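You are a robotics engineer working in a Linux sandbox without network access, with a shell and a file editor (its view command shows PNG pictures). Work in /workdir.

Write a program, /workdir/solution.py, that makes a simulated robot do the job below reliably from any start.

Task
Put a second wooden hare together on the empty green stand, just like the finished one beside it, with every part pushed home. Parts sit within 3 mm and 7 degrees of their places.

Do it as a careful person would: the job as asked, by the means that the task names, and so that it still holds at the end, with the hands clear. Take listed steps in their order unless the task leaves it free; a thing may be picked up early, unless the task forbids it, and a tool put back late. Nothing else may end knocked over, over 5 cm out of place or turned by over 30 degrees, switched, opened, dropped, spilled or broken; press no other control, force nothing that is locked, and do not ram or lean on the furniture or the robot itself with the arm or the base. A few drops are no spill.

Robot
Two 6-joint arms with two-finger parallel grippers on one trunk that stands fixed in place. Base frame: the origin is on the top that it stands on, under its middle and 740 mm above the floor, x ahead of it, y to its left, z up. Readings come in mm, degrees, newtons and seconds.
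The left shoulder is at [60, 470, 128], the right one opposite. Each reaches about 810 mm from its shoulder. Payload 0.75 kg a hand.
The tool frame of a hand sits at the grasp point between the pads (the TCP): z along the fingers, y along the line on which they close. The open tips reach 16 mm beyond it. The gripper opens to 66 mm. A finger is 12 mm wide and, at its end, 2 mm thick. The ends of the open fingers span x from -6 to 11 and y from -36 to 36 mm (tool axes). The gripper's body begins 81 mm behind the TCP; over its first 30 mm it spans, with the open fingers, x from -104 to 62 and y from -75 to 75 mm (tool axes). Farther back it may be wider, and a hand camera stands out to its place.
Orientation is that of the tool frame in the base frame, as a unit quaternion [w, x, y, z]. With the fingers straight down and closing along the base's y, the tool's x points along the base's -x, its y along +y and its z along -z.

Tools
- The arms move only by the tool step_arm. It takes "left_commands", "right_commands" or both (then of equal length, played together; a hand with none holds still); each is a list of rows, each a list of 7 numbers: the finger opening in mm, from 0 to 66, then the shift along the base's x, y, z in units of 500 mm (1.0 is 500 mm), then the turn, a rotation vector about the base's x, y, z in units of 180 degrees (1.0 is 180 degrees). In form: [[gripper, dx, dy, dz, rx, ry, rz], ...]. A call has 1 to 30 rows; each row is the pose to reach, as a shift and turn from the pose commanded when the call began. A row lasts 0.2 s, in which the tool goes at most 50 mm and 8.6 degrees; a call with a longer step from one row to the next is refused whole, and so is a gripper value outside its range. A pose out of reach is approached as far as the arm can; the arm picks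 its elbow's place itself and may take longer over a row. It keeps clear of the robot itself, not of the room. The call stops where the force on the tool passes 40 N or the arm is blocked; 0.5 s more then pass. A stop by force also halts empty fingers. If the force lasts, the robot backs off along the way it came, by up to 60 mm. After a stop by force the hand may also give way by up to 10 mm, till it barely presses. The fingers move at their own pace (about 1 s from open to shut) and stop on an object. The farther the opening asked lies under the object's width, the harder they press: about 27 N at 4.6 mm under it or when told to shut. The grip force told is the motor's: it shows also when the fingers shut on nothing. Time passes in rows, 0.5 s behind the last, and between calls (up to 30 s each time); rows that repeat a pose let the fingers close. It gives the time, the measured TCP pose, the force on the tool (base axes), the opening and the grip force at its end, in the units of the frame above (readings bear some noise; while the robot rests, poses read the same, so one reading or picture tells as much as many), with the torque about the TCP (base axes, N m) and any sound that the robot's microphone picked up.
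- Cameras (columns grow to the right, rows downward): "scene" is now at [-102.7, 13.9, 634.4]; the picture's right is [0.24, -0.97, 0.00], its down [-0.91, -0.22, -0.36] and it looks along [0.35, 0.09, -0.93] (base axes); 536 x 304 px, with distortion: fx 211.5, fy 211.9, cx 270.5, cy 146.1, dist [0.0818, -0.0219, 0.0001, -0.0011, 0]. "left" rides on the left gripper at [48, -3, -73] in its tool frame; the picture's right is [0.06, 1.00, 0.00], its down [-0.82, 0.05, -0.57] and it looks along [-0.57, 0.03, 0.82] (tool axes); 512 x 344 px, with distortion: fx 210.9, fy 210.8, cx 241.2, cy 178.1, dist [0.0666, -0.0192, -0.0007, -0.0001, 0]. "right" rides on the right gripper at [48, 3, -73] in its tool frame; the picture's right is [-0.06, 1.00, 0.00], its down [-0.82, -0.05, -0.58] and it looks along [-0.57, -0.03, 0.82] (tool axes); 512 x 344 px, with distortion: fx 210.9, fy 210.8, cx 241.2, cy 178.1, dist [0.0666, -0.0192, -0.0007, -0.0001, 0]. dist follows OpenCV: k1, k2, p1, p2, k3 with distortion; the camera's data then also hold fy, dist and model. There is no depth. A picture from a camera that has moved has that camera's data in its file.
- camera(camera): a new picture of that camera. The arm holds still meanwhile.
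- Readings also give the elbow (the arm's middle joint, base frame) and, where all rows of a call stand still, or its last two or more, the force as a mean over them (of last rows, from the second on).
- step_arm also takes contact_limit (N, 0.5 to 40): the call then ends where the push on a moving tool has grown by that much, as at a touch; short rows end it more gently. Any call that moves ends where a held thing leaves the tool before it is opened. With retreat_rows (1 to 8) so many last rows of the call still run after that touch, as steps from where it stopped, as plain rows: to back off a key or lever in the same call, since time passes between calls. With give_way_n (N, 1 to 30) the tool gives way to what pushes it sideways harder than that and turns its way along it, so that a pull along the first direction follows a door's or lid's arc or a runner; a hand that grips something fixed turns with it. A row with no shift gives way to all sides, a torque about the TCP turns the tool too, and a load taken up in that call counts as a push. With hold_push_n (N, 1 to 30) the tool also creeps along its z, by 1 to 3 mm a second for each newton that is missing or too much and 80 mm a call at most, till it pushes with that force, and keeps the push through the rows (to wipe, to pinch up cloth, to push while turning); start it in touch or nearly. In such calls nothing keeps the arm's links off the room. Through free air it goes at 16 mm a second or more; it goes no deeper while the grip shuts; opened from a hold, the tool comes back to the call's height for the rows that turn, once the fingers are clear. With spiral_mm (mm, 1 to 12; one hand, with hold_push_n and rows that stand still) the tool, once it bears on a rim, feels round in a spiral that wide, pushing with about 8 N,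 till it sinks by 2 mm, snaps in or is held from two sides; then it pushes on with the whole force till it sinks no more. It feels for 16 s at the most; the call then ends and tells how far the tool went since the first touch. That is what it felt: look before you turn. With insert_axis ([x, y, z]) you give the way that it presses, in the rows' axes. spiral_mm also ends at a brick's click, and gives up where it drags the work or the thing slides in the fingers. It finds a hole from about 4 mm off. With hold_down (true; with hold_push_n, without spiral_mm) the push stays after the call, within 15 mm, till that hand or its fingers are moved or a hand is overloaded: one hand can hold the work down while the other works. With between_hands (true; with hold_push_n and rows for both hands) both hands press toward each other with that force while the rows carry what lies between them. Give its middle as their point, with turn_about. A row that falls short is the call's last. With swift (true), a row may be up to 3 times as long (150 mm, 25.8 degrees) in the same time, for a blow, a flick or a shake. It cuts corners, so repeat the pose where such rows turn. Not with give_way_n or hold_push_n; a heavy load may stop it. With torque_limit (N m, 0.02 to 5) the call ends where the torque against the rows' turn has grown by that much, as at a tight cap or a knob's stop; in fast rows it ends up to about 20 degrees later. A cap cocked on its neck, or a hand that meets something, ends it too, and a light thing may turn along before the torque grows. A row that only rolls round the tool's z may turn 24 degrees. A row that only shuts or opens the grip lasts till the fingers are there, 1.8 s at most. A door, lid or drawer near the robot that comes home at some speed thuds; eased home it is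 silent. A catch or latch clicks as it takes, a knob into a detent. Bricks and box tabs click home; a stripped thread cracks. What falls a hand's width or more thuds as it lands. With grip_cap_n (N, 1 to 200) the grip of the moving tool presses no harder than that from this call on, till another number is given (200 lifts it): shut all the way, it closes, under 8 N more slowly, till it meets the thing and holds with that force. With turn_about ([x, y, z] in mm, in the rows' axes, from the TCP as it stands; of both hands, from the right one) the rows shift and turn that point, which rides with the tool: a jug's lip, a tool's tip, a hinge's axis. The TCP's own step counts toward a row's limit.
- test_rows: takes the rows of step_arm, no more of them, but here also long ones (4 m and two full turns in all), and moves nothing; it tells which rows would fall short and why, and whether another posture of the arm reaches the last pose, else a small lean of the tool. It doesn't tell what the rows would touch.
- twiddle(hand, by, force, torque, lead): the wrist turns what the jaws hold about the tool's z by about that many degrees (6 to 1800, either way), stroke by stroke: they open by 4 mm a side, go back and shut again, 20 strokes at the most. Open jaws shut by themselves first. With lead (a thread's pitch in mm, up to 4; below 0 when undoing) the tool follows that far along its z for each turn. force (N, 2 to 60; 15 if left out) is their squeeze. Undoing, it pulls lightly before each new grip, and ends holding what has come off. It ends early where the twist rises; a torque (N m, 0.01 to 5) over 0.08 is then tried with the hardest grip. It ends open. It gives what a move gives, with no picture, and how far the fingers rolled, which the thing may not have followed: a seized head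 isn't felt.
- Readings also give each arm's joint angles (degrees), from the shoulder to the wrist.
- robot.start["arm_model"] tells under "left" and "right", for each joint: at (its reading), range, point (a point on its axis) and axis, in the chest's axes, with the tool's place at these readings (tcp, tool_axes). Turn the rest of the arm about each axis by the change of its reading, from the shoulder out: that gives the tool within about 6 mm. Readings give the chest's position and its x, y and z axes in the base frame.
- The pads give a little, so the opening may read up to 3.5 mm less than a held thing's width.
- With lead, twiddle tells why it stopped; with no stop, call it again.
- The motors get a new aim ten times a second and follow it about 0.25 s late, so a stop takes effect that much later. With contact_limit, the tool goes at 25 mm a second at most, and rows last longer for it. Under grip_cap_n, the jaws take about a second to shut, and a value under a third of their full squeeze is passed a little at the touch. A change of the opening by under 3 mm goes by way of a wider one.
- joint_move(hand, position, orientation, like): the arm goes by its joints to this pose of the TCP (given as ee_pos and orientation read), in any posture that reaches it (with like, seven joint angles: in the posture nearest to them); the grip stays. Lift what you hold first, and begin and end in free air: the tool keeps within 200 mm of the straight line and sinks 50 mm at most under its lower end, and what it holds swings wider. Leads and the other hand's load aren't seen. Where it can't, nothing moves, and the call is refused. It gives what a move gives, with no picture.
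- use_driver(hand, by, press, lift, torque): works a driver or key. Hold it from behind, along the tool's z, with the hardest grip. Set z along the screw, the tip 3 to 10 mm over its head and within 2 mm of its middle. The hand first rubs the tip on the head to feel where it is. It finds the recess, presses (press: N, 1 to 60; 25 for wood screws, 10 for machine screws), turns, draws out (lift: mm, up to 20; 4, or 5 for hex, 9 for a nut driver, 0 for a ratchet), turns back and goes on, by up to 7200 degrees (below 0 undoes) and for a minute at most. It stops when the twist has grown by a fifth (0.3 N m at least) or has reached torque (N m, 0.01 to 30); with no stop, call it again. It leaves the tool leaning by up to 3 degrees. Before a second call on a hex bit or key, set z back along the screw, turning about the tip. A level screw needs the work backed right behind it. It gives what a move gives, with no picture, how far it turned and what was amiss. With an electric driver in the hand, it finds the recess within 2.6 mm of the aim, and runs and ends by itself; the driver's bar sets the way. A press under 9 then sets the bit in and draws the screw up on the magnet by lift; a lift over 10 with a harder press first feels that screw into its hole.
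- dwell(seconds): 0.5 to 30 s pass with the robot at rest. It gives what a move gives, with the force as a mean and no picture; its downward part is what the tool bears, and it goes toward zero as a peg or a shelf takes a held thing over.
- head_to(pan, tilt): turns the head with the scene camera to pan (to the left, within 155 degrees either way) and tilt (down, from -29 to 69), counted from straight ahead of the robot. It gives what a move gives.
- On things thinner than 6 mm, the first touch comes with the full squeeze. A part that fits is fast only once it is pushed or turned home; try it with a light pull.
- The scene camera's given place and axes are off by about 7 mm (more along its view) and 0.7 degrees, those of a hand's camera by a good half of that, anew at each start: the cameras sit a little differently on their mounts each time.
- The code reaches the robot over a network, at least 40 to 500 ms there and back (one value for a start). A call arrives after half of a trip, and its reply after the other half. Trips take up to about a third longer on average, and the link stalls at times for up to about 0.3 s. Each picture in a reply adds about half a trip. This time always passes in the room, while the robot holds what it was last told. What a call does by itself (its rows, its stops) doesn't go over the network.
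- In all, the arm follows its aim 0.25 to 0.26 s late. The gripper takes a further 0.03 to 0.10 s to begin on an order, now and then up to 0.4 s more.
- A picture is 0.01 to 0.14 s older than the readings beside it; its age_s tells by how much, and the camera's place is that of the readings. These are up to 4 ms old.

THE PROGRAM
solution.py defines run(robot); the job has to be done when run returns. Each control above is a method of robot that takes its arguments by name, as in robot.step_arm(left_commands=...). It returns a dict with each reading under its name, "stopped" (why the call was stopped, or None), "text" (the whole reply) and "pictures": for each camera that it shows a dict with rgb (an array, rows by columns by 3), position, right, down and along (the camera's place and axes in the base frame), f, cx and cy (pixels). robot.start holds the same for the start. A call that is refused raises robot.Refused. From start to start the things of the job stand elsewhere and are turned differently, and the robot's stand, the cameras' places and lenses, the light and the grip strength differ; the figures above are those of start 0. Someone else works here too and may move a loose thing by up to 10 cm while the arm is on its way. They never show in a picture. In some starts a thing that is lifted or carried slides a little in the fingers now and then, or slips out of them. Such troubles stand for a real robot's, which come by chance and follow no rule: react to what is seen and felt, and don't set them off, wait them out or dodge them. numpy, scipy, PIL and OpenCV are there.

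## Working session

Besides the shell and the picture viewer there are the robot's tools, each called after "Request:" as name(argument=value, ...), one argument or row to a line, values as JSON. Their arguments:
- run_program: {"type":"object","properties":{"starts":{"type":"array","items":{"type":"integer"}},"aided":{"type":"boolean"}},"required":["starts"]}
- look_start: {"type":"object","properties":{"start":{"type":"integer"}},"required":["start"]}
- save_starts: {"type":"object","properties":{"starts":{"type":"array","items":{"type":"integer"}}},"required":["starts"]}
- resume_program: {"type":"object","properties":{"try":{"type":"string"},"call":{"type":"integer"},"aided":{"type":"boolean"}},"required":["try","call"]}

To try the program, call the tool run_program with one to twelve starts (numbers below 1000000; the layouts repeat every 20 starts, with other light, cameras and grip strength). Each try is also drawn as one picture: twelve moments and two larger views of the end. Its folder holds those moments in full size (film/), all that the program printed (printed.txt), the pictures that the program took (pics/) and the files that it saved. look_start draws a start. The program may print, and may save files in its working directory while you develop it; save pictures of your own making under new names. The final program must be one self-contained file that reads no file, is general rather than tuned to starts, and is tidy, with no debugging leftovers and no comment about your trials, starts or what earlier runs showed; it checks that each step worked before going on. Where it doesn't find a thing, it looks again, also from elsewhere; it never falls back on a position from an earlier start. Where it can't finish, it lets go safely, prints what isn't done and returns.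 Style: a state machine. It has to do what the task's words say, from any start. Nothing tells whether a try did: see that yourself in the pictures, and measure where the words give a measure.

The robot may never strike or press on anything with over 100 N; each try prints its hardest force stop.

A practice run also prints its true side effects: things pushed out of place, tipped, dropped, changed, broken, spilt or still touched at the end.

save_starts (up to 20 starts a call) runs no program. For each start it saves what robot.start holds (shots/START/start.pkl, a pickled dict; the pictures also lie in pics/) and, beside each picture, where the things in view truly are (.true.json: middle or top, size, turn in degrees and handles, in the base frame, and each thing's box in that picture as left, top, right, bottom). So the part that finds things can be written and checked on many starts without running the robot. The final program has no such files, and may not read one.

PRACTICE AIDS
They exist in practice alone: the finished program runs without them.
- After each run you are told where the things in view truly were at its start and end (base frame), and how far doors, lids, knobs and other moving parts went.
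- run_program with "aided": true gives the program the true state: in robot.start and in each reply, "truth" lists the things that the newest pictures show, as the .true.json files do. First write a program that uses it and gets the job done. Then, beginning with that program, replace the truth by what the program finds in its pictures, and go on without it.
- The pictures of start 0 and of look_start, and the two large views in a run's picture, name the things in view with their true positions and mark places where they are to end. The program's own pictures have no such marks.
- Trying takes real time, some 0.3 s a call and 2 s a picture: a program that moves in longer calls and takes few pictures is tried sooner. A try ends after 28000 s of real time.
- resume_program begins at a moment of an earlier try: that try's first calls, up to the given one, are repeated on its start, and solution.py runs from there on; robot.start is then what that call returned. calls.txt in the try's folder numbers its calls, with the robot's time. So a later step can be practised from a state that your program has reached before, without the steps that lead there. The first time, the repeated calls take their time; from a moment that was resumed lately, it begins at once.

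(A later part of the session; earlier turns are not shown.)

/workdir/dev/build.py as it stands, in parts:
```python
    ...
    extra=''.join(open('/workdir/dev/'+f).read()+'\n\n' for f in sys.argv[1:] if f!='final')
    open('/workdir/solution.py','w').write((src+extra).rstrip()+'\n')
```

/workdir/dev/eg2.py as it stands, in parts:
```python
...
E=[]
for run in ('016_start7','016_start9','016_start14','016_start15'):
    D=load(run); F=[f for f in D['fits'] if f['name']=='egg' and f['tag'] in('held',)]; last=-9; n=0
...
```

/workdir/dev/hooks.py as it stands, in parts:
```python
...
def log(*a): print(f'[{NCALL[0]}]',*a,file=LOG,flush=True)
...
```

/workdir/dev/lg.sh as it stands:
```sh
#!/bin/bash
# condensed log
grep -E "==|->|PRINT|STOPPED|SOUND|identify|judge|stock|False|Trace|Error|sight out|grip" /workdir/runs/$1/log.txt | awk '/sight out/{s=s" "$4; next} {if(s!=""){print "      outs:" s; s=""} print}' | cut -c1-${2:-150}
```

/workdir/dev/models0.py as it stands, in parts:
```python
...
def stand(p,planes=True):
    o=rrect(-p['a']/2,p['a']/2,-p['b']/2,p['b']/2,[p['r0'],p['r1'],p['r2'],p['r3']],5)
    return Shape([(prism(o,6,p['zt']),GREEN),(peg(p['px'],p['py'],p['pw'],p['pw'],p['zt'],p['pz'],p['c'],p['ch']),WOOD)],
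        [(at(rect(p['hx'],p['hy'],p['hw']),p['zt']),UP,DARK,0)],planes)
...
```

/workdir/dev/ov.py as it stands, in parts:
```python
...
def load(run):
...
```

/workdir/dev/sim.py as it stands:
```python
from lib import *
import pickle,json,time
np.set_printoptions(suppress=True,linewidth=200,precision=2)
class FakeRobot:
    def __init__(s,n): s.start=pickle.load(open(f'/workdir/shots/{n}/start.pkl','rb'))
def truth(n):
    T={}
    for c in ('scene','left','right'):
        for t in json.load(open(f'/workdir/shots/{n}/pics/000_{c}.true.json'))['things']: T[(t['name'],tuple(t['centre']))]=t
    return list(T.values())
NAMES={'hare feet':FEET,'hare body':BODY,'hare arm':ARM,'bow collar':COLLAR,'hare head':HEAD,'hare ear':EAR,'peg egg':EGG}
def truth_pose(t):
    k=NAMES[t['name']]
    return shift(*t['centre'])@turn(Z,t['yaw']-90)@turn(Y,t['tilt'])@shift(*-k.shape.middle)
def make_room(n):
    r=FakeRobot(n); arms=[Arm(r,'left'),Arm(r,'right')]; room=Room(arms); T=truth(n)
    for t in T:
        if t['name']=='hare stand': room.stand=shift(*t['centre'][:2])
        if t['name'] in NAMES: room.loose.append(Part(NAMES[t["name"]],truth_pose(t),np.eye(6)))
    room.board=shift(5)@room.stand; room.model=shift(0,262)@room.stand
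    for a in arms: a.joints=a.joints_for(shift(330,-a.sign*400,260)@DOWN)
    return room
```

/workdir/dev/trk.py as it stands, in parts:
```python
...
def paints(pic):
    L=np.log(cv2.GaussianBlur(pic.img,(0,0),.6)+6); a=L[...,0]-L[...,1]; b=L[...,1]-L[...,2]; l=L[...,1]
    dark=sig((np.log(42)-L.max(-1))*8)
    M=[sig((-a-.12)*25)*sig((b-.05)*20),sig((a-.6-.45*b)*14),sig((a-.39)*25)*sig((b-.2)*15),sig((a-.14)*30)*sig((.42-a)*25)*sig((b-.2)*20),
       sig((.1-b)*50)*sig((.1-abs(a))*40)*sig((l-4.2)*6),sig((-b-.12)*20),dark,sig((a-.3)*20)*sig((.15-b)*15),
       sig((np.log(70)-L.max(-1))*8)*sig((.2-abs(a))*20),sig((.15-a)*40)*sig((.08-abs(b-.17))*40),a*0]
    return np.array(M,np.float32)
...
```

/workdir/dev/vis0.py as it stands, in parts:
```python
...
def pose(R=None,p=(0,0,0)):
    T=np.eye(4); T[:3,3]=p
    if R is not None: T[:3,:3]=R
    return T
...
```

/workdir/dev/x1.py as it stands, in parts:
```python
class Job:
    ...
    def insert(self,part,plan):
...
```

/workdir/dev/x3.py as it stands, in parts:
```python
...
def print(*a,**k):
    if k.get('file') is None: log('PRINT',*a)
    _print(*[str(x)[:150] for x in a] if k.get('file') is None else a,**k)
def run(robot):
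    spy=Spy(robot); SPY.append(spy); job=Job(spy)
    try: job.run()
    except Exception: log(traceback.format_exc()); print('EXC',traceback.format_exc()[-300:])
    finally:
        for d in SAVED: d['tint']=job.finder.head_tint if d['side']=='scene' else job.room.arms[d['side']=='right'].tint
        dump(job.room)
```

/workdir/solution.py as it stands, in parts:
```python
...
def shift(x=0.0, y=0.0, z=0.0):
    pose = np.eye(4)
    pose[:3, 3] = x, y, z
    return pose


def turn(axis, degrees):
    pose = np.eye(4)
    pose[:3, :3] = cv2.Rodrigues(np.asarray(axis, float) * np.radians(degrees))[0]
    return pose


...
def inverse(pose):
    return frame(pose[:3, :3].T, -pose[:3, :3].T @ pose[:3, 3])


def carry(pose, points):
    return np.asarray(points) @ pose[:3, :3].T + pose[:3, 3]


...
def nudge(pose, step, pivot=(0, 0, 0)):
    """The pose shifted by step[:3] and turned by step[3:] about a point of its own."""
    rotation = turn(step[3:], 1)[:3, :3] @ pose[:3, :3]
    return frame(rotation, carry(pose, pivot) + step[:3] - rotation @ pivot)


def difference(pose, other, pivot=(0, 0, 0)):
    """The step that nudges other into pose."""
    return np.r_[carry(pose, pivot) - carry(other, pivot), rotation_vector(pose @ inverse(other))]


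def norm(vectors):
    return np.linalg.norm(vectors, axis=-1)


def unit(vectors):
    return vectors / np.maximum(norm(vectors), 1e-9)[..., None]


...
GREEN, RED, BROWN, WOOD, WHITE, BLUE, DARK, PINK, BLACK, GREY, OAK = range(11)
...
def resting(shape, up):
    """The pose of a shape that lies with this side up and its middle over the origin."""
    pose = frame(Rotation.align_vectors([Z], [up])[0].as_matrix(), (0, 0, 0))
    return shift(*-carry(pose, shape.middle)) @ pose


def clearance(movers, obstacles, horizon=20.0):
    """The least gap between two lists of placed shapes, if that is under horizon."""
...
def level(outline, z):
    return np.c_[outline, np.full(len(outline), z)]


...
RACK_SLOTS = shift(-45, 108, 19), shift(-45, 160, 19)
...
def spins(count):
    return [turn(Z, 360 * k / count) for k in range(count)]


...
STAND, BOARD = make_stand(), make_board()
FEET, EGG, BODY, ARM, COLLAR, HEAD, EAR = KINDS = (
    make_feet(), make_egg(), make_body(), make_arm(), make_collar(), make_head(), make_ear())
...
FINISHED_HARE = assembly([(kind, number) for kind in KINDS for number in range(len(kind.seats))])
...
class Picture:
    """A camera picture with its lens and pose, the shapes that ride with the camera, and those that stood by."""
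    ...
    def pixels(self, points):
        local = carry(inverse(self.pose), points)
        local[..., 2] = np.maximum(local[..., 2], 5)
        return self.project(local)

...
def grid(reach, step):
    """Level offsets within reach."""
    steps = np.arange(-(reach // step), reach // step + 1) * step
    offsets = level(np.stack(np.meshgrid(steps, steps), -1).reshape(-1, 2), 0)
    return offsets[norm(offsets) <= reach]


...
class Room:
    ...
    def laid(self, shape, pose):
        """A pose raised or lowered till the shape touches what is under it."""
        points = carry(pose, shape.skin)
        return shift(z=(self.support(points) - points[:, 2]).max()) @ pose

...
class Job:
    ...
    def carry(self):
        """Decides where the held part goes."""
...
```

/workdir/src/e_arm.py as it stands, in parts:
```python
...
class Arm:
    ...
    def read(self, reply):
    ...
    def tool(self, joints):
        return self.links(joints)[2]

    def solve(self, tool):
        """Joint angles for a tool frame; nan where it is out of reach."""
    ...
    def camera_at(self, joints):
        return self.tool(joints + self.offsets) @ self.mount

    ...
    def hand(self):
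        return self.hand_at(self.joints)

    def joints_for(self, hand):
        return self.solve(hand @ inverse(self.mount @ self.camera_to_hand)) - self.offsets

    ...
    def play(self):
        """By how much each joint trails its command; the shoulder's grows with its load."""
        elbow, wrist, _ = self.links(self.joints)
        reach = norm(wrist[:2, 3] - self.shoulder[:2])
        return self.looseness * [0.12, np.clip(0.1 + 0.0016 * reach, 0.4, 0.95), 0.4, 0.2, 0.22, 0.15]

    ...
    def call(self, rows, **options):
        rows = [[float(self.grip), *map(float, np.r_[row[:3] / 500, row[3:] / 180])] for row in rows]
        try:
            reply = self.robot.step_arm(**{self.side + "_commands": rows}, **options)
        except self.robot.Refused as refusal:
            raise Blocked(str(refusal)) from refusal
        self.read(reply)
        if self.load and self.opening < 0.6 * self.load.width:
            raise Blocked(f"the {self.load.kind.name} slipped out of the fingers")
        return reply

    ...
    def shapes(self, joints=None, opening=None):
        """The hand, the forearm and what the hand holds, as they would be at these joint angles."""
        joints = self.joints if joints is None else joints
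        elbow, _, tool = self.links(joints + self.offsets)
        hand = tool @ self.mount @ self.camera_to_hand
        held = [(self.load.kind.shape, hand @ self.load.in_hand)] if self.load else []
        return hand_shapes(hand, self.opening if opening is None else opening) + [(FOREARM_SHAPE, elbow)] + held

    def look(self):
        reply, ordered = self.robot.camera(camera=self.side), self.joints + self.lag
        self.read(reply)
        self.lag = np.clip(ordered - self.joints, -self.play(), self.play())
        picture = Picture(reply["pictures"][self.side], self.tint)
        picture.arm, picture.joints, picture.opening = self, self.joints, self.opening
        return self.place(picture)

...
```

Request:
run_program(
  starts=[27,29,34,35,37,39],
  aided=true,
)

```text
start 27: the program ran to its end; ended at 9 s after 5 calls; force stops 0; side effects: none; picture: runs/018_start27/film.png
truly, at the start (base frame, mm): hare feet middle [383.0, -24.0, 5.0], turned 52.0 degrees; hare body middle [73.0, -244.0, 42.0], turned 46.0 degrees; hare arm middle [170.0, -179.0, 26.0], turned 76.0 degrees; hare arm middle [213.0, -114.0, 26.0], turned 95.0 degrees; bow collar middle [262.0, -306.0, 10.0], turned 9.0 degrees; hare head middle [290.0, -146.0, 23.0], turned 106.0 degrees; hare ear middle [200.0, 128.0, 39.0], turned 90.0 degrees; hare ear middle [200.0, 180.0, 39.0], turned 90.0 degrees; peg egg middle [82.0, -16.0, 22.0], turned 156.0 degrees; hare stand middle [240.0, 20.0, 27.0], turned 90.0 degrees; project board middle [245.0, 20.0, 10.0], turned 90.0 degrees; finished wooden hare middle [240.0, 282.0, 98.0], turned 90.0 degrees
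truly, at the end (base frame, mm): hare feet middle [383.0, -24.0, 5.0], turned 52.0 degrees; hare body middle [73.0, -244.0, 42.0], turned 46.0 degrees; hare arm middle [170.0, -179.0, 26.0], turned 76.0 degrees; hare arm middle [213.0, -114.0, 26.0], turned 95.0 degrees; bow collar middle [262.0, -306.0, 10.0], turned 9.0 degrees; hare head middle [290.0, -146.0, 23.0], turned 106.0 degrees; hare ear middle [200.0, 128.0, 39.0], turned 90.0 degrees; hare ear middle [200.0, 180.0, 39.0], turned 90.0 degrees; peg egg middle [82.0, -16.0, 22.0], turned 156.0 degrees; finished wooden hare middle [240.0, 282.0, 98.0], turned 90.0 degrees; egg-shaped soap middle [130.0, -640.0, 9.0], turned 10.0 degrees
EXC [arm.look()])
                      ~~~~~~~~^^
  File "solution.py", line 990, in look
    self.read(reply)
    ~~~~~~~~~^^^^^^^
  File "solution.py",

start 29: the program ran to its end; ended at 10 s after 5 calls; force stops 0; side effects: none; picture: runs/018_start29/film.png
truly, at the start (base frame, mm): hare feet middle [212.0, -126.0, 11.0], turned 100.0 degrees; hare body middle [390.0, -5.0, 42.0], turned -81.0 degrees; hare arm middle [313.0, -267.0, 26.0], turned 131.0 degrees; hare arm middle [260.0, 114.0, 26.0], turned 49.0 degrees; bow collar middle [331.0, 58.0, 10.0], turned 168.0 degrees; hare head middle [139.0, -205.0, 20.0], turned 48.0 degrees; hare ear middle [200.0, 128.0, 39.0], turned 90.0 degrees; hare ear middle [200.0, 180.0, 39.0], turned 90.0 degrees; peg egg middle [100.0, 116.0, 22.0], turned -105.0 degrees; finished wooden hare middle [240.0, 282.0, 98.0], turned 90.0 degrees; hare stand middle [240.0, 20.0, 27.0], turned 90.0 degrees; project board middle [245.0, 20.0, 10.0], turned 90.0 degrees
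truly, at the end (base frame, mm): hare feet middle [212.0, -126.0, 11.0], turned 100.0 degrees; hare body middle [390.0, -5.0, 42.0], turned -81.0 degrees; hare arm middle [313.0, -267.0, 26.0], turned 131.0 degrees; hare arm middle [260.0, 114.0, 26.0], turned 49.0 degrees; bow collar middle [331.0, 58.0, 10.0], turned 168.0 degrees; hare head middle [139.0, -205.0, 20.0], turned 48.0 degrees; hare ear middle [200.0, 128.0, 39.0], turned 90.0 degrees; hare ear middle [200.0, 180.0, 39.0], turned 90.0 degrees; peg egg middle [100.0, 116.0, 22.0], turned -105.0 degrees; finished wooden hare middle [240.0, 282.0, 98.0], turned 90.0 degrees; egg-shaped soap middle [130.0, -640.0, 9.0], turned 10.0 degrees
EXC [arm.look()])
                      ~~~~~~~~^^
  File "solution.py", line 990, in look
    self.read(reply)
    ~~~~~~~~~^^^^^^^
  File "solution.py",

start 34: the program ran to its end; ended at 7 s after 5 calls; force stops 0; side effects: none; picture: runs/018_start34/film.png
truly, at the start (base frame, mm): hare feet middle [228.0, -166.0, 11.0], turned -109.0 degrees; hare body middle [154.0, -331.0, 48.0], turned -26.0 degrees; hare arm middle [61.0, -157.0, 20.0], turned -143.0 degrees; hare arm middle [333.0, -137.0, 20.0], turned -96.0 degrees; bow collar middle [245.0, -265.0, 10.0], turned 177.0 degrees; hare head middle [175.0, -240.0, 23.0], turned -77.0 degrees; hare ear middle [150.0, 78.0, 39.0], turned 90.0 degrees; hare ear middle [150.0, 130.0, 39.0], turned 90.0 degrees; peg egg middle [211.0, 92.0, 28.0], turned -6.0 degrees; finished wooden hare middle [190.0, 232.0, 98.0], turned 90.0 degrees
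truly, at the end (base frame, mm): hare feet middle [228.0, -166.0, 11.0], turned -109.0 degrees; hare body middle [154.0, -331.0, 48.0], turned -26.0 degrees; hare arm middle [61.0, -157.0, 20.0], turned -143.0 degrees; hare arm middle [333.0, -137.0, 20.0], turned -96.0 degrees; bow collar middle [245.0, -265.0, 10.0], turned 177.0 degrees; hare head middle [175.0, -240.0, 23.0], turned -77.0 degrees; hare ear middle [150.0, 78.0, 39.0], turned 90.0 degrees; hare ear middle [150.0, 130.0, 39.0], turned 90.0 degrees; peg egg middle [211.0, 92.0, 28.0], turned -6.0 degrees; finished wooden hare middle [190.0, 232.0, 98.0], turned 90.0 degrees
EXC [arm.look()])
                      ~~~~~~~~^^
  File "solution.py", line 990, in look
    self.read(reply)
    ~~~~~~~~~^^^^^^^
  File "solution.py",

start 35: the program ran to its end; ended at 9 s after 5 calls; force stops 0; side effects: none; picture: runs/018_start35/film.png
truly, at the start (base frame, mm): hare feet middle [382.0, 285.0, 5.0], turned 122.0 degrees; hare body middle [301.0, -221.0, 48.0], turned -151.0 degrees; hare arm middle [329.0, -155.0, 26.0], turned -39.0 degrees; hare arm middle [164.0, 312.0, 26.0], turned 114.0 degrees; bow collar middle [191.0, -253.0, 10.0], turned 1.0 degrees; hare head middle [268.0, -62.0, 23.0], turned -168.0 degrees; hare ear middle [200.0, 178.0, 39.0], turned 90.0 degrees; hare ear middle [200.0, 230.0, 39.0], turned 90.0 degrees; peg egg middle [83.0, 128.0, 22.0], turned 95.0 degrees; hare stand middle [240.0, 70.0, 27.0], turned 90.0 degrees; finished wooden hare middle [240.0, 332.0, 98.0], turned 90.0 degrees; project board middle [245.0, 70.0, 10.0], turned 90.0 degrees
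truly, at the end (base frame, mm): hare feet middle [382.0, 285.0, 5.0], turned 122.0 degrees; hare body middle [301.0, -221.0, 48.0], turned -151.0 degrees; hare arm middle [329.0, -155.0, 26.0], turned -39.0 degrees; hare arm middle [164.0, 312.0, 26.0], turned 114.0 degrees; bow collar middle [191.0, -253.0, 10.0], turned 1.0 degrees; hare head middle [268.0, -62.0, 23.0], turned -168.0 degrees; hare ear middle [200.0, 178.0, 39.0], turned 90.0 degrees; hare ear middle [200.0, 230.0, 39.0], turned 90.0 degrees; peg egg middle [83.0, 128.0, 22.0], turned 95.0 degrees; finished wooden hare middle [240.0, 332.0, 98.0], turned 90.0 degrees; egg-shaped soap middle [130.0, -590.0, 9.0], turned 10.0 degrees
EXC [arm.look()])
                      ~~~~~~~~^^
  File "solution.py", line 990, in look
    self.read(reply)
    ~~~~~~~~~^^^^^^^
  File "solution.py",

start 37: the program ran to its end; ended at 9 s after 5 calls; force stops 0; side effects: none; picture: runs/018_start37/film.png
truly, at the start (base frame, mm): hare feet middle [255.0, -271.0, 9.0], turned 162.0 degrees; hare body middle [257.0, -155.0, 48.0], turned -104.0 degrees; hare arm middle [330.0, -11.0, 20.0], turned -108.0 degrees; hare arm middle [341.0, 248.0, 20.0], turned 88.0 degrees; bow collar middle [286.0, 140.0, 10.0], turned 71.0 degrees; hare head middle [121.0, -233.0, 23.0], turned 41.0 degrees; hare ear middle [150.0, 178.0, 39.0], turned 90.0 degrees; hare ear middle [150.0, 230.0, 39.0], turned 90.0 degrees; peg egg middle [366.0, 38.0, 22.0], turned -44.0 degrees; finished wooden hare middle [190.0, 332.0, 98.0], turned 90.0 degrees; hare stand middle [190.0, 70.0, 27.0], turned 90.0 degrees; project board middle [195.0, 70.0, 10.0], turned 90.0 degrees
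truly, at the end (base frame, mm): hare feet middle [255.0, -271.0, 9.0], turned 162.0 degrees; hare body middle [257.0, -155.0, 48.0], turned -104.0 degrees; hare arm middle [330.0, -11.0, 20.0], turned -108.0 degrees; hare arm middle [341.0, 248.0, 20.0], turned 88.0 degrees; bow collar middle [286.0, 140.0, 10.0], turned 71.0 degrees; hare head middle [121.0, -233.0, 23.0], turned 41.0 degrees; hare ear middle [150.0, 178.0, 39.0], turned 90.0 degrees; hare ear middle [150.0, 230.0, 39.0], turned 90.0 degrees; peg egg middle [366.0, 38.0, 22.0], turned -44.0 degrees; finished wooden hare middle [190.0, 332.0, 98.0], turned 90.0 degrees
EXC [arm.look()])
                      ~~~~~~~~^^
  File "solution.py", line 990, in look
    self.read(reply)
    ~~~~~~~~~^^^^^^^
  File "solution.py",

start 39: the program ran to its end; ended at 10 s after 5 calls; force stops 0; side effects: none; picture: runs/018_start39/film.png
truly, at the start (base frame, mm): hare feet middle [313.0, -44.0, 8.0], turned 64.0 degrees; hare body middle [268.0, -280.0, 42.0], turned 1.0 degrees; hare arm middle [97.0, -214.0, 26.0], turned -11.0 degrees; hare arm middle [265.0, 279.0, 26.0], turned -39.0 degrees; bow collar middle [109.0, 157.0, 10.0], turned 164.0 degrees; hare head middle [241.0, -186.0, 23.0], turned 43.0 degrees; hare ear middle [150.0, 178.0, 39.0], turned 90.0 degrees; hare ear middle [150.0, 230.0, 39.0], turned 90.0 degrees; peg egg middle [277.0, 222.0, 28.0], turned 90.0 degrees; finished wooden hare middle [190.0, 332.0, 98.0], turned 90.0 degrees; hare stand middle [190.0, 70.0, 27.0], turned 90.0 degrees; project board middle [195.0, 70.0, 10.0], turned 90.0 degrees
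truly, at the end (base frame, mm): hare feet middle [313.0, -44.0, 8.0], turned 64.0 degrees; hare body middle [268.0, -280.0, 42.0], turned 1.0 degrees; hare arm middle [97.0, -214.0, 26.0], turned -11.0 degrees; hare arm middle [265.0, 279.0, 26.0], turned -39.0 degrees; bow collar middle [109.0, 157.0, 10.0], turned 164.0 degrees; hare head middle [241.0, -186.0, 23.0], turned 43.0 degrees; hare ear middle [150.0, 178.0, 39.0], turned 90.0 degrees; hare ear middle [150.0, 230.0, 39.0], turned 90.0 degrees; peg egg middle [277.0, 222.0, 28.0], turned 90.0 degrees; finished wooden hare middle [190.0, 332.0, 98.0], turned 90.0 degrees; egg-shaped soap middle [80.0, -590.0, 9.0], turned 10.0 degrees
EXC [arm.look()])
                      ~~~~~~~~^^
  File "solution.py", line 990, in look
    self.read(reply)
    ~~~~~~~~~^^^^^^^
  File "solution.py",
```

```bash
cd /workdir; tail -5 runs/018_start27/log.txt; python - <<'E'
import pickle
D=pickle.load(open('/workdir/runs/003_start0/log.pkl','rb'))
for tag,reply,cmd in D[1][:3]: print(tag,[k for k in reply], reply.get('text','')[:300])
E
ls runs/018_start27/pics; cat runs/018_start27/pics/*left.json | head -40
```

```text
    w, x, y, z = reply[self.side + "_orientation"]
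                 ~~~~~^^^^^^^^^^^^^^^^^^^^^^^^^^^^
KeyError: 'left_orientation'

[5] cpu 2.007105482
go ['stopped', 'text', 'time', 'left_ee_pos', 'left_orientation', 'left_force', 'left_moment', 'left_gripper_width', 'left_gripper_force', 'left_joint angles', 'left_elbow', 'right_ee_pos', 'right_orientation', 'right_force', 'right_moment', 'right_gripper_width', 'right_gripper_force', 'right_joint angles', 'right_elbow', "left joints allow a turn about the tool's z of", 'chest position', 'chest axes', 'head pan, tilt', 'truth', 'pictures'] time: 1.2
left_ee_pos: [301.8, 145.3, 257.8]
left_orientation: [-0.006, 0.003, 1.0, 0.008]
left_force: [3.4, -4.4, 2.3]
left_moment: [-0.16, -0.06, -0.02]
left_gripper_width: 65.9
left_gripper_force: 0.1
left_joint angles: [53.3, 10.3, 0.0, 71.0, 0.0, 99.9, 52.9]
left_elbow: [127.1, 380.0, 411.8]
ri
cam ['stopped', 'text', 'taken', 'truth', 'pictures'] taken
go ['stopped', 'text', 'time', 'left_ee_pos', 'left_orientation', 'left_force', 'left_moment', 'left_gripper_width', 'left_gripper_force', 'left_joint angles', 'left_elbow', 'right_ee_pos', 'right_orientation', 'right_force', 'right_moment', 'right_gripper_width', 'right_gripper_force', 'right_joint angles', 'right_elbow', "left joints allow a turn about the tool's z of", 'chest position', 'chest axes', 'head pan, tilt', 'truth', 'pictures'] time: 4.5
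left_ee_pos: [190.8, 99.2, 241.0]
left_orientation: [0.014, -0.706, 0.708, 0.009]
left_force: [1.9, -4.0, 1.8]
left_moment: [0.07, 0.07, 0.04]
left_gripper_width: 65.9
left_gripper_force: 0.1
left_joint angles: [71.1, 7.8, 0.0, 77.8, -1.0, 96.0, 160.8]
left_elbow: [92.0, 376.0, 417.1]
righ
000_left.json
000_left.png
000_right.json
000_right.png
000_scene.json
000_scene.png
005_scene.json
005_scene.png
006_left.json
006_left.png
{"position": [238.1, 38.6, 343.7], "right": [-0.0522, 0.9986, 0.0146], "down": [0.8224, 0.0346, 0.5677], "along": [0.5664, 0.0416, -0.823], "f": 210.9, "cx": 241.2, "cy": 178.1, "fy": 210.8, "dist": [0.0666, -0.0192, -0.0007, -0.0001, 0], "model": "radial", "age_s": 0.026}{"position": [284.8, 432.1, 366.0], "right": [-0.057, 0.9983, -0.0176], "down": [0.818, 0.0568, 0.5725], "along": [0.5724, 0.0182, -0.8198], "f": 210.9, "cx": 241.2, "cy": 178.1, "fy": 210.8, "dist": [0.0666, -0.0192, -0.0007, -0.0001, 0], "model": "radial", "age_s": 0.033}
```

```bash
cd /workdir
python - <<'E'
def between(f,a,b,new):
    s=open(f).read(); i=s.index(a); j=s.index(b,i) if b else len(s); open(f,'w').write(s[:i]+new+s[j:])
between('src/e_arm.py','        reply, ordered = self.robot.camera','        picture.arm, picture.joints','''        """Takes a picture, whose pose also tells where the joints have settled."""
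        picture = Picture(self.robot.camera(camera=self.side)["pictures"][self.side], self.tint)
        settled = self.solve(picture.pose @ inverse(self.nominal_mount)) - self.joints
        if np.all(np.abs(settled) < 2):
            self.joints, self.lag = self.joints + settled, np.clip(self.lag - settled, -self.play(), self.play())
''')
E
cat > dev/fake.py <<'E'
"""Offline smoke test: python fake.py LAYOUT [slip=CALL] ; runs /workdir/solution.py (dev build) on a crude kinematic fake in /tmp/fake_LAYOUT"""
import sys,os,pickle,json,importlib.util
n=int(sys.argv[1]); OPT=dict(a.split('=') for a in sys.argv[2:])
os.makedirs(f'/workdir/runs/fake_start{n}',exist_ok=True); os.chdir(f'/workdir/runs/fake_start{n}')
import sim; from sim import *
spec=importlib.util.spec_from_file_location('sol','/workdir/solution.py'); sol=importlib.util.module_from_spec(spec); spec.loader.exec_module(sol)
COL=np.array([(60,115,55),(150,35,35),(120,72,42),(175,140,90),(200,190,165),(55,90,140),(18,16,14),(190,120,115),(35,35,38),(160,150,135),(150,118,80)],float)
rng=np.random.default_rng(n)
class Fake:
    class Refused(Exception): pass
    def __init__(s):
        s.start=FakeRobot(n).start; s.room=make_room(n); s.t=0; s.calls=0
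        for p in s.room.loose: p.pose=p.pose if p.kind is EAR else s.room.laid(p.kind.shape,p.pose)
        for p in s.room.loose:
            if p.kind is EAR: p.pose=min((s.room.board@k for k in RACK_SLOTS),key=lambda T:norm(T[:3,3]-p.pose[:3,3]))
        s.arms={a.side:a for a in s.room.arms}
        for a in s.room.arms: a.read(s.start); a.cmd=a.tool(a.joints); a.held=None; a.f=np.zeros(3)
        s.head=Picture(s.start['pictures']['scene']).pose; s.pan=s.start['head pan, tilt'][0]; s.head0=(s.head,s.pan)
    def reply(s,stopped=None):
        r=dict(stopped=stopped,text='',time=s.t)
        for k,a in s.arms.items():
            T=a.tool(a.joints); r[k+'_ee_pos']=T[:3,3]; r[k+'_orientation']=np.roll(Rotation.from_matrix(T[:3,:3]).as_quat(),1)
            r[k+'_joint angles']=np.insert(a.joints,2,0); r[k+'_gripper_width']=a.opening; r[k+'_force']=a.f
        return r
    def seat(s,p):
        for seat in p.kind.seats:
            for sp in spins(p.kind.turns):
                T=s.room.stand@seat@sp; d=difference(p.pose,T); way=T[:3,:3]@p.kind.way; out=-d[:3]@way
                if out<p.kind.travel and norm(np.cross(d[:3],way))<12 and norm(d[3:])<46: yield T,way,out,norm(np.cross(d[:3],way))<1.3 and norm(d[3:])<4
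    def step_arm(s,**k):
        s.calls+=1; stopped=None
        for side,a in s.arms.items():
            rows=k.get(side+'_commands')
            if not rows: continue
            assert len(rows)<=30; last=np.zeros(6); c0=a.cmd; s.t+=.7+.2*len(rows)
            for r in rows:
                d=np.r_[np.array(r[1:4])*500,np.array(r[4:])*180]; e=difference(nudge(c0,d),nudge(c0,last)); last=d
                if norm(e[:3])>50 or norm(e[3:])>8.6 or np.isnan(d).any(): raise s.Refused('row too long')
                a.cmd=nudge(c0,d); q=a.solve(a.cmd)
                if not np.isnan(q).any(): a.joints=np.clip(a.joints,q-.85*a.play(),q+.85*a.play())
            a.f=np.zeros(3); p=a.held
            if p:
                p.pose=a.hand@p.grip; push=(s.room.laid(p.kind.shape,p.pose)[2,3]-p.pose[2,3])*Z; fits=list(s.seat(p))
                if fits:
                    T,way,out,ok=max(fits,key=lambda f:f[3]); p.inside=ok or getattr(p,'inside',False); push=way*min(0,out-(0 if p.inside else p.kind.travel-.7))
                else: p.inside=False; push=push*(push[2]>0)
                if norm(push)>0: a.joints=a.joints_for(shift(*push)@a.hand); a.f=push*1.4; p.pose=a.hand@p.grip
                if s.calls>=int(OPT.get('slip',1e9)) and p.pose[2,3]>100 and not fits:
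                    OPT.pop('slip'); up=p.kind.rests[int(OPT.get('rest',-1))][0]; p.pose=s.room.laid(p.kind.shape,shift(330,-90)@turn(Z,rng.uniform(0,360))@resting(p.kind.shape,up)); a.held=None; stopped='the held thing left the tool'
            g=rows[-1][0]
            if a.held and g>a.opening:
                p=a.held; a.held=None; fits=[f for f in s.seat(p) if p.inside]
                if fits: p.pose=fits[0][0]@shift(*-p.kind.way*(2 if p.kind is ARM else 0))
                else:
                    up=max((u for u,_ in p.kind.rests),key=lambda u:(p.pose[:3,:3]@unit(u))[2]); tilt=Rotation.align_vectors([Z],[p.pose[:3,:3]@unit(up)])[0].as_rotvec(degrees=True)
                    p.pose=s.room.laid(p.kind.shape,nudge(p.pose,np.r_[0,0,0,tilt],p.kind.shape.middle))
            if not a.held and g<a.opening:
                for p in s.room.loose:
                    L=carry(inverse(a.hand)@p.pose,p.kind.shape.skin); L=L[(np.abs(L[:,0])<8)&(L[:,2]<2)&(L[:,2]>-25)]
                    if len(L)>2 and np.abs(L[:,1]).max()<a.opening/2 and np.ptp(L[:,1])>g:
                        a.held=p; p.grip=shift(y=-(L[:,1].max()+L[:,1].min())/2)@inverse(a.hand)@p.pose; a.opening=np.ptp(L[:,1])-.8; p.inside=False; break
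            if not a.held: a.opening=g
            if g==0 and not a.held:
                for p in s.room.loose:
                    if p.kind is ARM and clearance(a.shapes()[:1],[(ARM.shape,p.pose)])<.5:
                        for T,*_ in s.seat(p): p.pose=T
        return s.reply(stopped)
    def head_to(s,pan,tilt): s.head=turn(Z,pan-s.head0[1])@s.head0[0]; return s.reply()
    def camera(s,camera):
        d=dict(s.start['pictures'][camera]); p=Picture(d); p.pose=s.head if camera=='scene' else s.arms[camera].camera_at(s.arms[camera].joints); eye=p.pose[:3,3]
        H,W=d['rgb'].shape[:2]; im=np.zeros((H*3,W*3,3),np.uint8); im[:]=COL[OAK]; items=[]
        things=[(BOARD,s.room.board),(STAND,s.room.stand),(FINISHED_HARE,s.room.model)]+[(q.kind.shape,q.pose) for q in s.room.loose]
        for a in s.room.arms: things+=a.shapes()[:2 if a.side==camera else 4]
        for sh,T in things:
            P=carry(T,sh.points)
            for i,pc in enumerate(sh.pieces):
                Q=P[pc.corners]; rank=(0 if pc.paint==GREY else 1 if pc.paint==GREEN else 2,-norm(carry(T,pc.middle)-eye)-(15 if pc.paint==WOOD else 0))
                marks=[(P[m.corners],m.paint) for m in sh.marks if m.piece==i and np.mean(np.sum(unit(eye-P[m.corners])*(m.normals@T[:3,:3].T),1))>.1]
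                if pc.paint==GREY: Q=carry(T,level(grid(345,5)[:,:2].clip([-95,-330],[95,330]),6))
                items.append((rank,[(Q,pc.paint)]+marks))
        for _,polys in sorted(items,key=itemgetter(0)):
            for Q,paint in polys:
                Q=Q[carry(inverse(p.pose),Q)[:,2]>5]
                if len(Q)>2: cv2.fillConvexPoly(im,cv2.convexHull(np.int32((p.pixels(Q).clip(-3000,3000)*3+1)*8)),tuple(COL[paint]),shift=3)
        d['rgb']=(cv2.GaussianBlur(cv2.resize(im,(W,H),interpolation=cv2.INTER_AREA),(0,0),.7)+rng.normal(0,2,(H,W,3))).clip(0,255).astype(np.uint8)
        d.update(position=eye,right=p.pose[:3,0],down=p.pose[:3,1],along=p.pose[:3,2]); s.t+=.3
        return dict(stopped=None,text='',pictures={camera:d})
f=Fake(); sol.run(f)
print('layout',n,'calls',f.calls,'t',round(f.t),'unseated',[p.kind.name for p in f.room.loose if not any(x[2]<1 and x[3] for x in f.seat(p))])
E
cd dev; python build.py hooks.py x3.py; export OMP_NUM_THREADS=1; (time python fake.py 9) 2>&1 | tail -8 & python fake.py 15 2>&1 | tail -8; wait; ./lg.sh fake_start9 | head -70
```

```text
Not done: feet not fitted, body not fitted, arm not fitted, arm not fitted, collar not fitted, head not fitted, ear not fitted, ear not fitted
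layout 9 calls 205 t 659 unseated ['feet', 'body', 'arm', 'arm', 'collar', 'head', 'ear', 'ear']

real	2m44.195s
user	2m41.590s
sys	0m1.193s
Not done: feet not fitted, body not fitted, arm not fitted, arm not fitted, collar not fitted, head not fitted, ear not fitted, ear not fitted
layout 15 calls 211 t 695 unseated ['feet', 'body', 'arm', 'arm', 'collar', 'head', 'ear', 'ear']
[0] == survey t=0 cpu=0 
[55]    identify ear at [200. 127.  40.] [200.1 127.9  19.2] h1.6 t0.1 0.75/98 pic[20, 21] 0.5s
[60]    identify ear at [200. 179.  40.] [200.1 179.8  19.2] h-1.8 t0.1 0.76/103 pic[22, 23] 0.5s
[65]    identify egg at [100. 116.  12.] [100.1 116.2  10.4] h-15.6 t0.1 0.52/323 pic[24, 25] 1.3s
[71]    identify body at [ 148. -200.   12.] [  97.6 -220.    26.4] h-69.2 t90.6 0.18/323 pic[26, 27] 3.4s
[71]    identify arm at [ 148. -200.   12.] [ 149.3 -204.7   36.4] h-163.8 t1.9 0.19/142 pic[26, 27] 1.1s
[71]    identify head at [ 148. -200.   12.] [ 140.6 -186.8   25.3] h-8.2 t88.6 0.49/243 pic[26, 27] 2.9s
[77]    identify body at [264. 116.  18.] [272.1  81.1  35.2] h161.0 t87.0 0.11/343 pic[28, 29] 2.2s
[77]    identify arm at [264. 116.  18.] [261.4 115.5  37.2] h-41.3 t0.3 0.70/133 pic[28, 29] 0.7s
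[82]    identify body at [ 308. -264.   18.] [ 328.9 -261.    33.1] h-29.9 t89.9 0.10/353 pic[30, 31] 2.4s
[82]    identify arm at [ 308. -264.   18.] [ 312.4 -265.5   37.2] h40.7 t0.2 0.63/139 pic[30, 31] 0.8s
[89]    identify body at [380.   8.  12.] [385.7  -5.4  -0.2] h-170.9 t0.1 0.61/377 pic[32, 33] 3.0s
[94]    identify collar at [344.  56.  12.] [338.7  58.8   9.8] h163.5 t1.2 0.17/182 pic[34, 35] 1.1s
[94]   inspect False
[99]    identify collar at [320.  48.  18.] [338.6  59.8  11.1] h162.3 t7.4 0.17/171 pic[36, 37] 1.0s
[99]   inspect False
[99] == choose t=193 cpu=60 
[102]   stock pic 38 lost [] missing ['feet', 'collar']
[107]    identify collar at [340.  64.  12.] [338.   58.7  10.3] h162.3 t2.3 0.17/180 pic[39, 40] 1.1s
[107]   inspect False
[112]    identify feet at [180.  72.  18.] [186.1  86.   23. ] h59.1 t1.8 0.06/240 pic[41, 42] 1.3s
[112]   inspect False
[137]    identify collar at [344.  60.  12.] [337.7  58.1   9.9] h161.3 t1.5 0.17/181 pic[52, 53] 0.9s
[137]   inspect False
[143]    identify feet at [172. 320.  18.] [198.  308.1   5.9] h143.4 t0.3 0.03/145 pic[54, 55] 1.2s
[143]   inspect False
[147]    identify feet at [308. 316.  18.] [282.4 328.9   6.7] h-121.7 t1.4 0.05/123 pic[56, 57] 1.1s
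[147]   inspect False
[151]    identify feet at [312. 288.  18.] [278.4 270.    6.4] h78.3 t2.2 0.03/88 pic[58, 59] 1.3s
[151]   inspect False
[159]    identify feet at [176. 216.  18.] [192.3 254.2   4.3] h-99.3 t4.9 0.06/150 pic[60, 61] 1.2s
[159]   inspect False
[159] == examine t=310 cpu=88 
[165]    judge feet 0 out 8.47 0.08/243 pic[62, 63] 0.7s
[165] == press t=327 cpu=91 
[165] == choose t=327 cpu=91 
[168]   stock pic 64 lost [] missing ['feet', 'collar']
[173]    identify collar at [340.  64.  12.] [338.8  59.9  11.3] h163.3 t8.6 0.18/163 pic[65, 66] 1.0s
[173]   inspect False
[178]    identify collar at [312.  48.  18.] [338.7  58.9  10.2] h164.4 t2.7 0.17/169 pic[67, 68] 1.1s
[178]   inspect False
[203]    identify collar at [344.  60.  12.] [337.9  58.7  10.6] h161.8 t1.9 0.18/180 pic[78, 79] 0.9s
[203]   inspect False
[208]    identify feet at [308. 304.  18.] [279.  298.7   5.9] h-59.2 t0.5 0.03/126 pic[80, 81] 1.1s
[208]   inspect False
[212]    identify feet at [316. 272.  18.] [274.5 257.6   5.9] h-19.1 t1.0 0.03/121 pic[82, 83] 0.8s
[212]   inspect False
[217]    identify feet at [168. 316.  18.] [192.6 303.1   5.3] h119.4 t2.5 0.03/165 pic[84, 85] 1.3s
[217]   inspect False
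[222]    identify feet at [168. 200.  18.] [191.3 232.8   5.2] h-118.6 t2.3 0.04/157 pic[86, 87] 1.3s
[222]   inspect False
[222] == examine t=431 cpu=115 
[227]    judge feet 0 out 8.63 0.06/242 pic[88, 89] 0.9s
[227] == press t=443 cpu=118 
[227] == choose t=443 cpu=118 
[230]   stock pic 90 lost [] missing ['feet', 'collar']
[235]    identify collar at [336.  52.  18.] [338.3  59.9  10.6] h160.6 t12.7 0.17/173 pic[91, 92] 0.9s
[235]   inspect False
[241]    identify feet at [176. 324.  18.] [195.7 299.7   5.9] h119.8 t1.7 0.04/122 pic[93, 94] 1.2s
[241]   inspect False
[266]    identify collar at [344.  56.  12.] [337.8  58.5  10.1] h161.8 t1.3 0.18/180 pic[104, 105] 1.0s
[266]   inspect False
[272]    identify feet at [172. 316.  18.] [192.3 299.3   4.7] h120.0 t2.4 0.04/129 pic[106, 107] 0.9s
[272]   inspect False
[277]    identify feet at [ 316. -296.   18.] [ 349.2 -292.8    8.7] h140.0 t10.1 0.03/223 pic[108, 109] 1.2s
[277]   inspect False
[282]    identify feet at [316. 264.  18.] [281.7 232.    3.3] h36.7 t5.9 0.06/135 pic[110, 111] 1.2s
[282]   inspect False
[286]    identify feet at [312. 308.  18.] [281.3 325.6   7.3] h-80.4 t3.2 0.05/156 pic[112, 113] 1.1s
[286]   inspect False
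```

```bash
cd /workdir/dev; export OMP_NUM_THREADS=1; python - <<'E'
from ov import *
D=load('016_start9'); S=np.zeros((11,3)); N=np.zeros(11)
for d in D['pics'][4:45]:
    p=picture(d)
    for k in range(11):
        m=p.paints[k]>.75 if (p.paints[k]>.75).sum()>3 else p.paints[k]>.5
        S[k]+=p.image[m].sum(0); N[k]+=m.sum()
C=(S/np.maximum(N,1)[:,None]).round().astype(int); print(C.tolist(),N)
s=open('fake.py').read(); i=s.index('COL='); j=s.index('\n',i); open('fake.py','w').write(s[:i]+f'COL=np.array({C.tolist()},float)'+s[j:])
E
(time python fake.py 7) 2>&1 | tail -8 & python fake.py 15 2>&1 | tail -8; wait; ./lg.sh fake_start7 | grep -v "identify\|==\|grip " | head -60
```

```text
[[58, 103, 51], [127, 47, 43], [95, 64, 43], [190, 156, 66], [191, 188, 188], [84, 90, 101], [30, 28, 20], [144, 94, 105], [36, 35, 34], [116, 118, 101], [146, 125, 97]] [ 232312.   15964.  113402.   42497.  544243.   32546.    5449.    4616. 1824563.   57343.  340321.]
Setback: no clear way
The hare is complete.
layout 7 calls 358 t 678 unseated []

real	2m24.541s
user	2m21.110s
sys	0m1.497s
Setback: no clear way
The hare is complete.
layout 15 calls 380 t 725 unseated []
[102]   stock pic 38 lost [] missing []
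[102]   -> feet [370.7 -14.5   0.2] h-38.0 t0.0 right w 42 open 60 cost 0.0 0.0 z [ 0.  0. -1.]
[112]   -> (0, 0) False
      outs: 44.67
      outs: 33.08
      outs: 21.53
      outs: 0.04
[137]    judge feet 0 out 0.31 0.87/210 pic[46] 0.0s
[140]   stock pic 47 lost [] missing []
[140]   -> egg [ 82.  -15.7  10.3] h156.1 t0.1 left w 26 open 44 cost 0.0 0.0 z [-0.5  -0.05 -0.87]
[151]   -> (0, 0) False
      outs: 29.36
      outs: 17.97
      outs: 6.59
      outs: 0.12
[172]    judge egg 0 out 0.16 0.64/204 pic[55] 0.1s
[175]   stock pic 56 lost [] missing []
[175]   -> body [  76.2 -246.7    0.3] h-43.9 t0.2 right w 44 open 62 cost 0.0 0.0 z [ 0.19 -0.18 -0.97]
[186]   -> (0, 0) False
      outs: 37.92
      outs: 21.34
      outs: 12.04
      outs: 0.02
[207]    judge body 0 out 0.21 0.76/227 pic[64] 0.1s
[210]   stock pic 65 lost [] missing []
[210]   -> arm [ 170.5 -177.4   37.3] h-15.0 t0.2 left w 17 open 35 cost 0.0 0.0 z [-0.13 -0.49 -0.86]
[220]   -> (0, 0) False
      outs: 29.23
      outs: 20.25
      outs: 8.63
      outs: -0.23
[251]    judge arm 0 out 1.98 0.77/34 pic[77, 78] 0.2s
[251] PRINT Setback: no clear way
[256]   stock pic 79 lost [] missing []
[256]   -> arm [ 213.2 -112.3   37.2] h5.2 t0.2 right w 17 open 35 cost 0.3 0.3 z [ 0.02 -0.26 -0.97]
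[267]   -> (1, 0) False
      outs: 30.21
      outs: 20.18
      outs: 8.15
      outs: 0.01
[292]    judge arm 1 out 1.83 0.79/22 pic[87] 0.1s
[296]    judge arm 1 out 1.94 0.66/51 pic[88, 89] 0.2s
[311]   stock pic 91 lost [] missing []
[311]   -> collar [ 261.5 -301.4   10.7] h-81.1 t0.4 right w 30 open 48 cost 0.0 0.0 z [ 0.01 -0.   -1.  ]
[322]   -> (0, 0) False
      outs: 34.87
      outs: 31.07
      outs: 16.17
      outs: -0.20
[347]    judge collar 0 out 0.12 0.69/121 pic[99] 0.1s
[350]   stock pic 100 lost [] missing []
[350]   -> head [ 288.8 -146.     6.1] h16.1 t0.1 right w 46 open 64 cost 0.0 0.0 z [ 0.25  0.07 -0.97]
[361]   -> (0, 0) False
      outs: 28.38
      outs: 21.62
      outs: 8.55
      outs: -0.36
[383]    judge head 0 out -0.05 0.67/136 pic[108] 0.2s
[386]   stock pic 109 lost [] missing []
[386]   -> ear [200.6 179.9  19.6] h0.0 t0.0 left w 6 open 24 cost 0.2 0.0 z [ 0.  0. -1.]
```

```bash
cd /workdir/dev; grep -h "watcher" ../runs/fake_start7/log.txt ../runs/fake_start15/log.txt | cut -c1-150; sed -n '/^\[210\]/,/^\[256\]/p' ../runs/fake_start7/log.txt | cut -c1-170 | tail -32
```

```text
[113]    watcher None 1.5s
[153]    watcher None 1.0s
[187]    watcher None 2.0s
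[222]    watcher (array([  68., -120.,  241.]), 'own', array([ -2., 114.,  48.])) 1.0s
[269]    watcher None 1.4s
[323]    watcher None 1.3s
[362]    watcher None 1.7s
[402]    watcher None 1.2s
[446]    watcher None 0.9s
[112]    watcher None 0.9s
[153]    watcher (array([ -70., -120.,  239.]), 'own', array([69., 42., 89.])) 1.3s
[193]    watcher None 2.3s
[258]    watcher (array([-69., 120., 239.]), 'own', array([  -2., -114.,   50.])) 1.8s
[304]    watcher None 0.4s
[360]    watcher (array([154.,  56.,  63.]), 'own', array([ 19.,  -3., 117.])) 0.7s
[404]    watcher None 0.9s
[444]    watcher None 0.6s
[483]    watcher None 0.5s
[224]   sight out 29.23 aside [ 0.43  0.   -0.79] turn [ 1.2  -0.3   0.06]
[224] == line_up t=334 cpu=85 arm
[227]    hare [-0.02 -0.02  0.01  0.01  0.01  0.02] 0.72/519 pic[72] 0.1s
[227]    hare [ 0.    0.27  0.75  0.04  0.1  -0.01] 0.63/404 pic[71] 0.0s
[227]    held [-0.05 -0.1   0.   -0.26  0.41  0.23] 0.54/96 pic[71, 72] w16.3 0.0s
[227]    joint base 0.61/215 [ 0.04  0.11 -0.    0.08  0.02 -0.11] held 0.54/95 0.5s
[227]   sight out 20.25 aside [-0.44  0.   -0.48] turn [ 0.75 -0.63 -0.04]
[227] == enter t=336 cpu=86 arm
[230]    creep left 0.0 strain [0. 0. 0.] calls 3 F [0. 0. 0.]
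[233]    creep left 0.5 strain [0. 0. 0.] calls 3 F [0. 0. 0.]
[235]    hare [-0.02 -0.06 -0.06  0.01  0.01 -0.06] 0.73/634 pic[74] 0.1s
[235]    hare [0.01 0.33 0.73 0.   0.09 0.05] 0.63/398 pic[73] 0.1s
[235]    held [-0.02 -0.07  0.02 -0.45  0.18 -0.08] 0.63/62 pic[73, 74] w16.3 0.0s
[235]    joint base 0.62/233 [ 0.06  0.03 -0.01  0.02 -0.01 -0.08] held 0.64/64 0.5s
[235]   sight out 8.63 aside [-0.11  0.    0.06] turn [-0.07 -0.49  0.54]
[235] == push_home t=342 cpu=86 arm
[244]    creep left 0.8 strain [-0.01 -4.52 -0.  ] calls 9 F [-0.    6.57 -0.  ]
[246]    hare [-0.01  0.01  0.01  0.01 -0.01 -0.02] 0.73/650 pic[76] 0.1s
[246]    hare [ 0.02  0.32  0.77 -0.    0.11  0.1 ] 0.64/395 pic[75] 0.0s
[246]    held [-0.   -0.01  0.01 -0.2   0.16 -0.06] 0.65/42 pic[75, 76] w16.3 0.0s
[246]    joint base 0.65/262 [ 0.05  0.08 -0.03 -0.01 -0.   -0.03] held 0.67/40 0.4s
[246]   sight out -0.23 aside [-0.09  0.    0.12] turn [ 0.12 -0.2   0.26]
[248]    grip 32.3 -> 32.3
[249] == check t=355 cpu=87 arm
[251]    hare [ 0.02  0.08  0.14 -0.03 -0.01  0.02] 0.70/590 pic[78] 0.1s
[251]    hare [0.01 0.23 0.69 0.02 0.11 0.07] 0.63/412 pic[77] 0.0s
[251]    judge arm 0 out 1.98 0.77/34 pic[77, 78] 0.2s
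[251] == choose t=355 cpu=87 
[251] PRINT Setback: no clear way
[251] == recover t=355 cpu=88 arm
[252] == choose t=358 cpu=88 
[256]   stock pic 79 lost [] missing []
```

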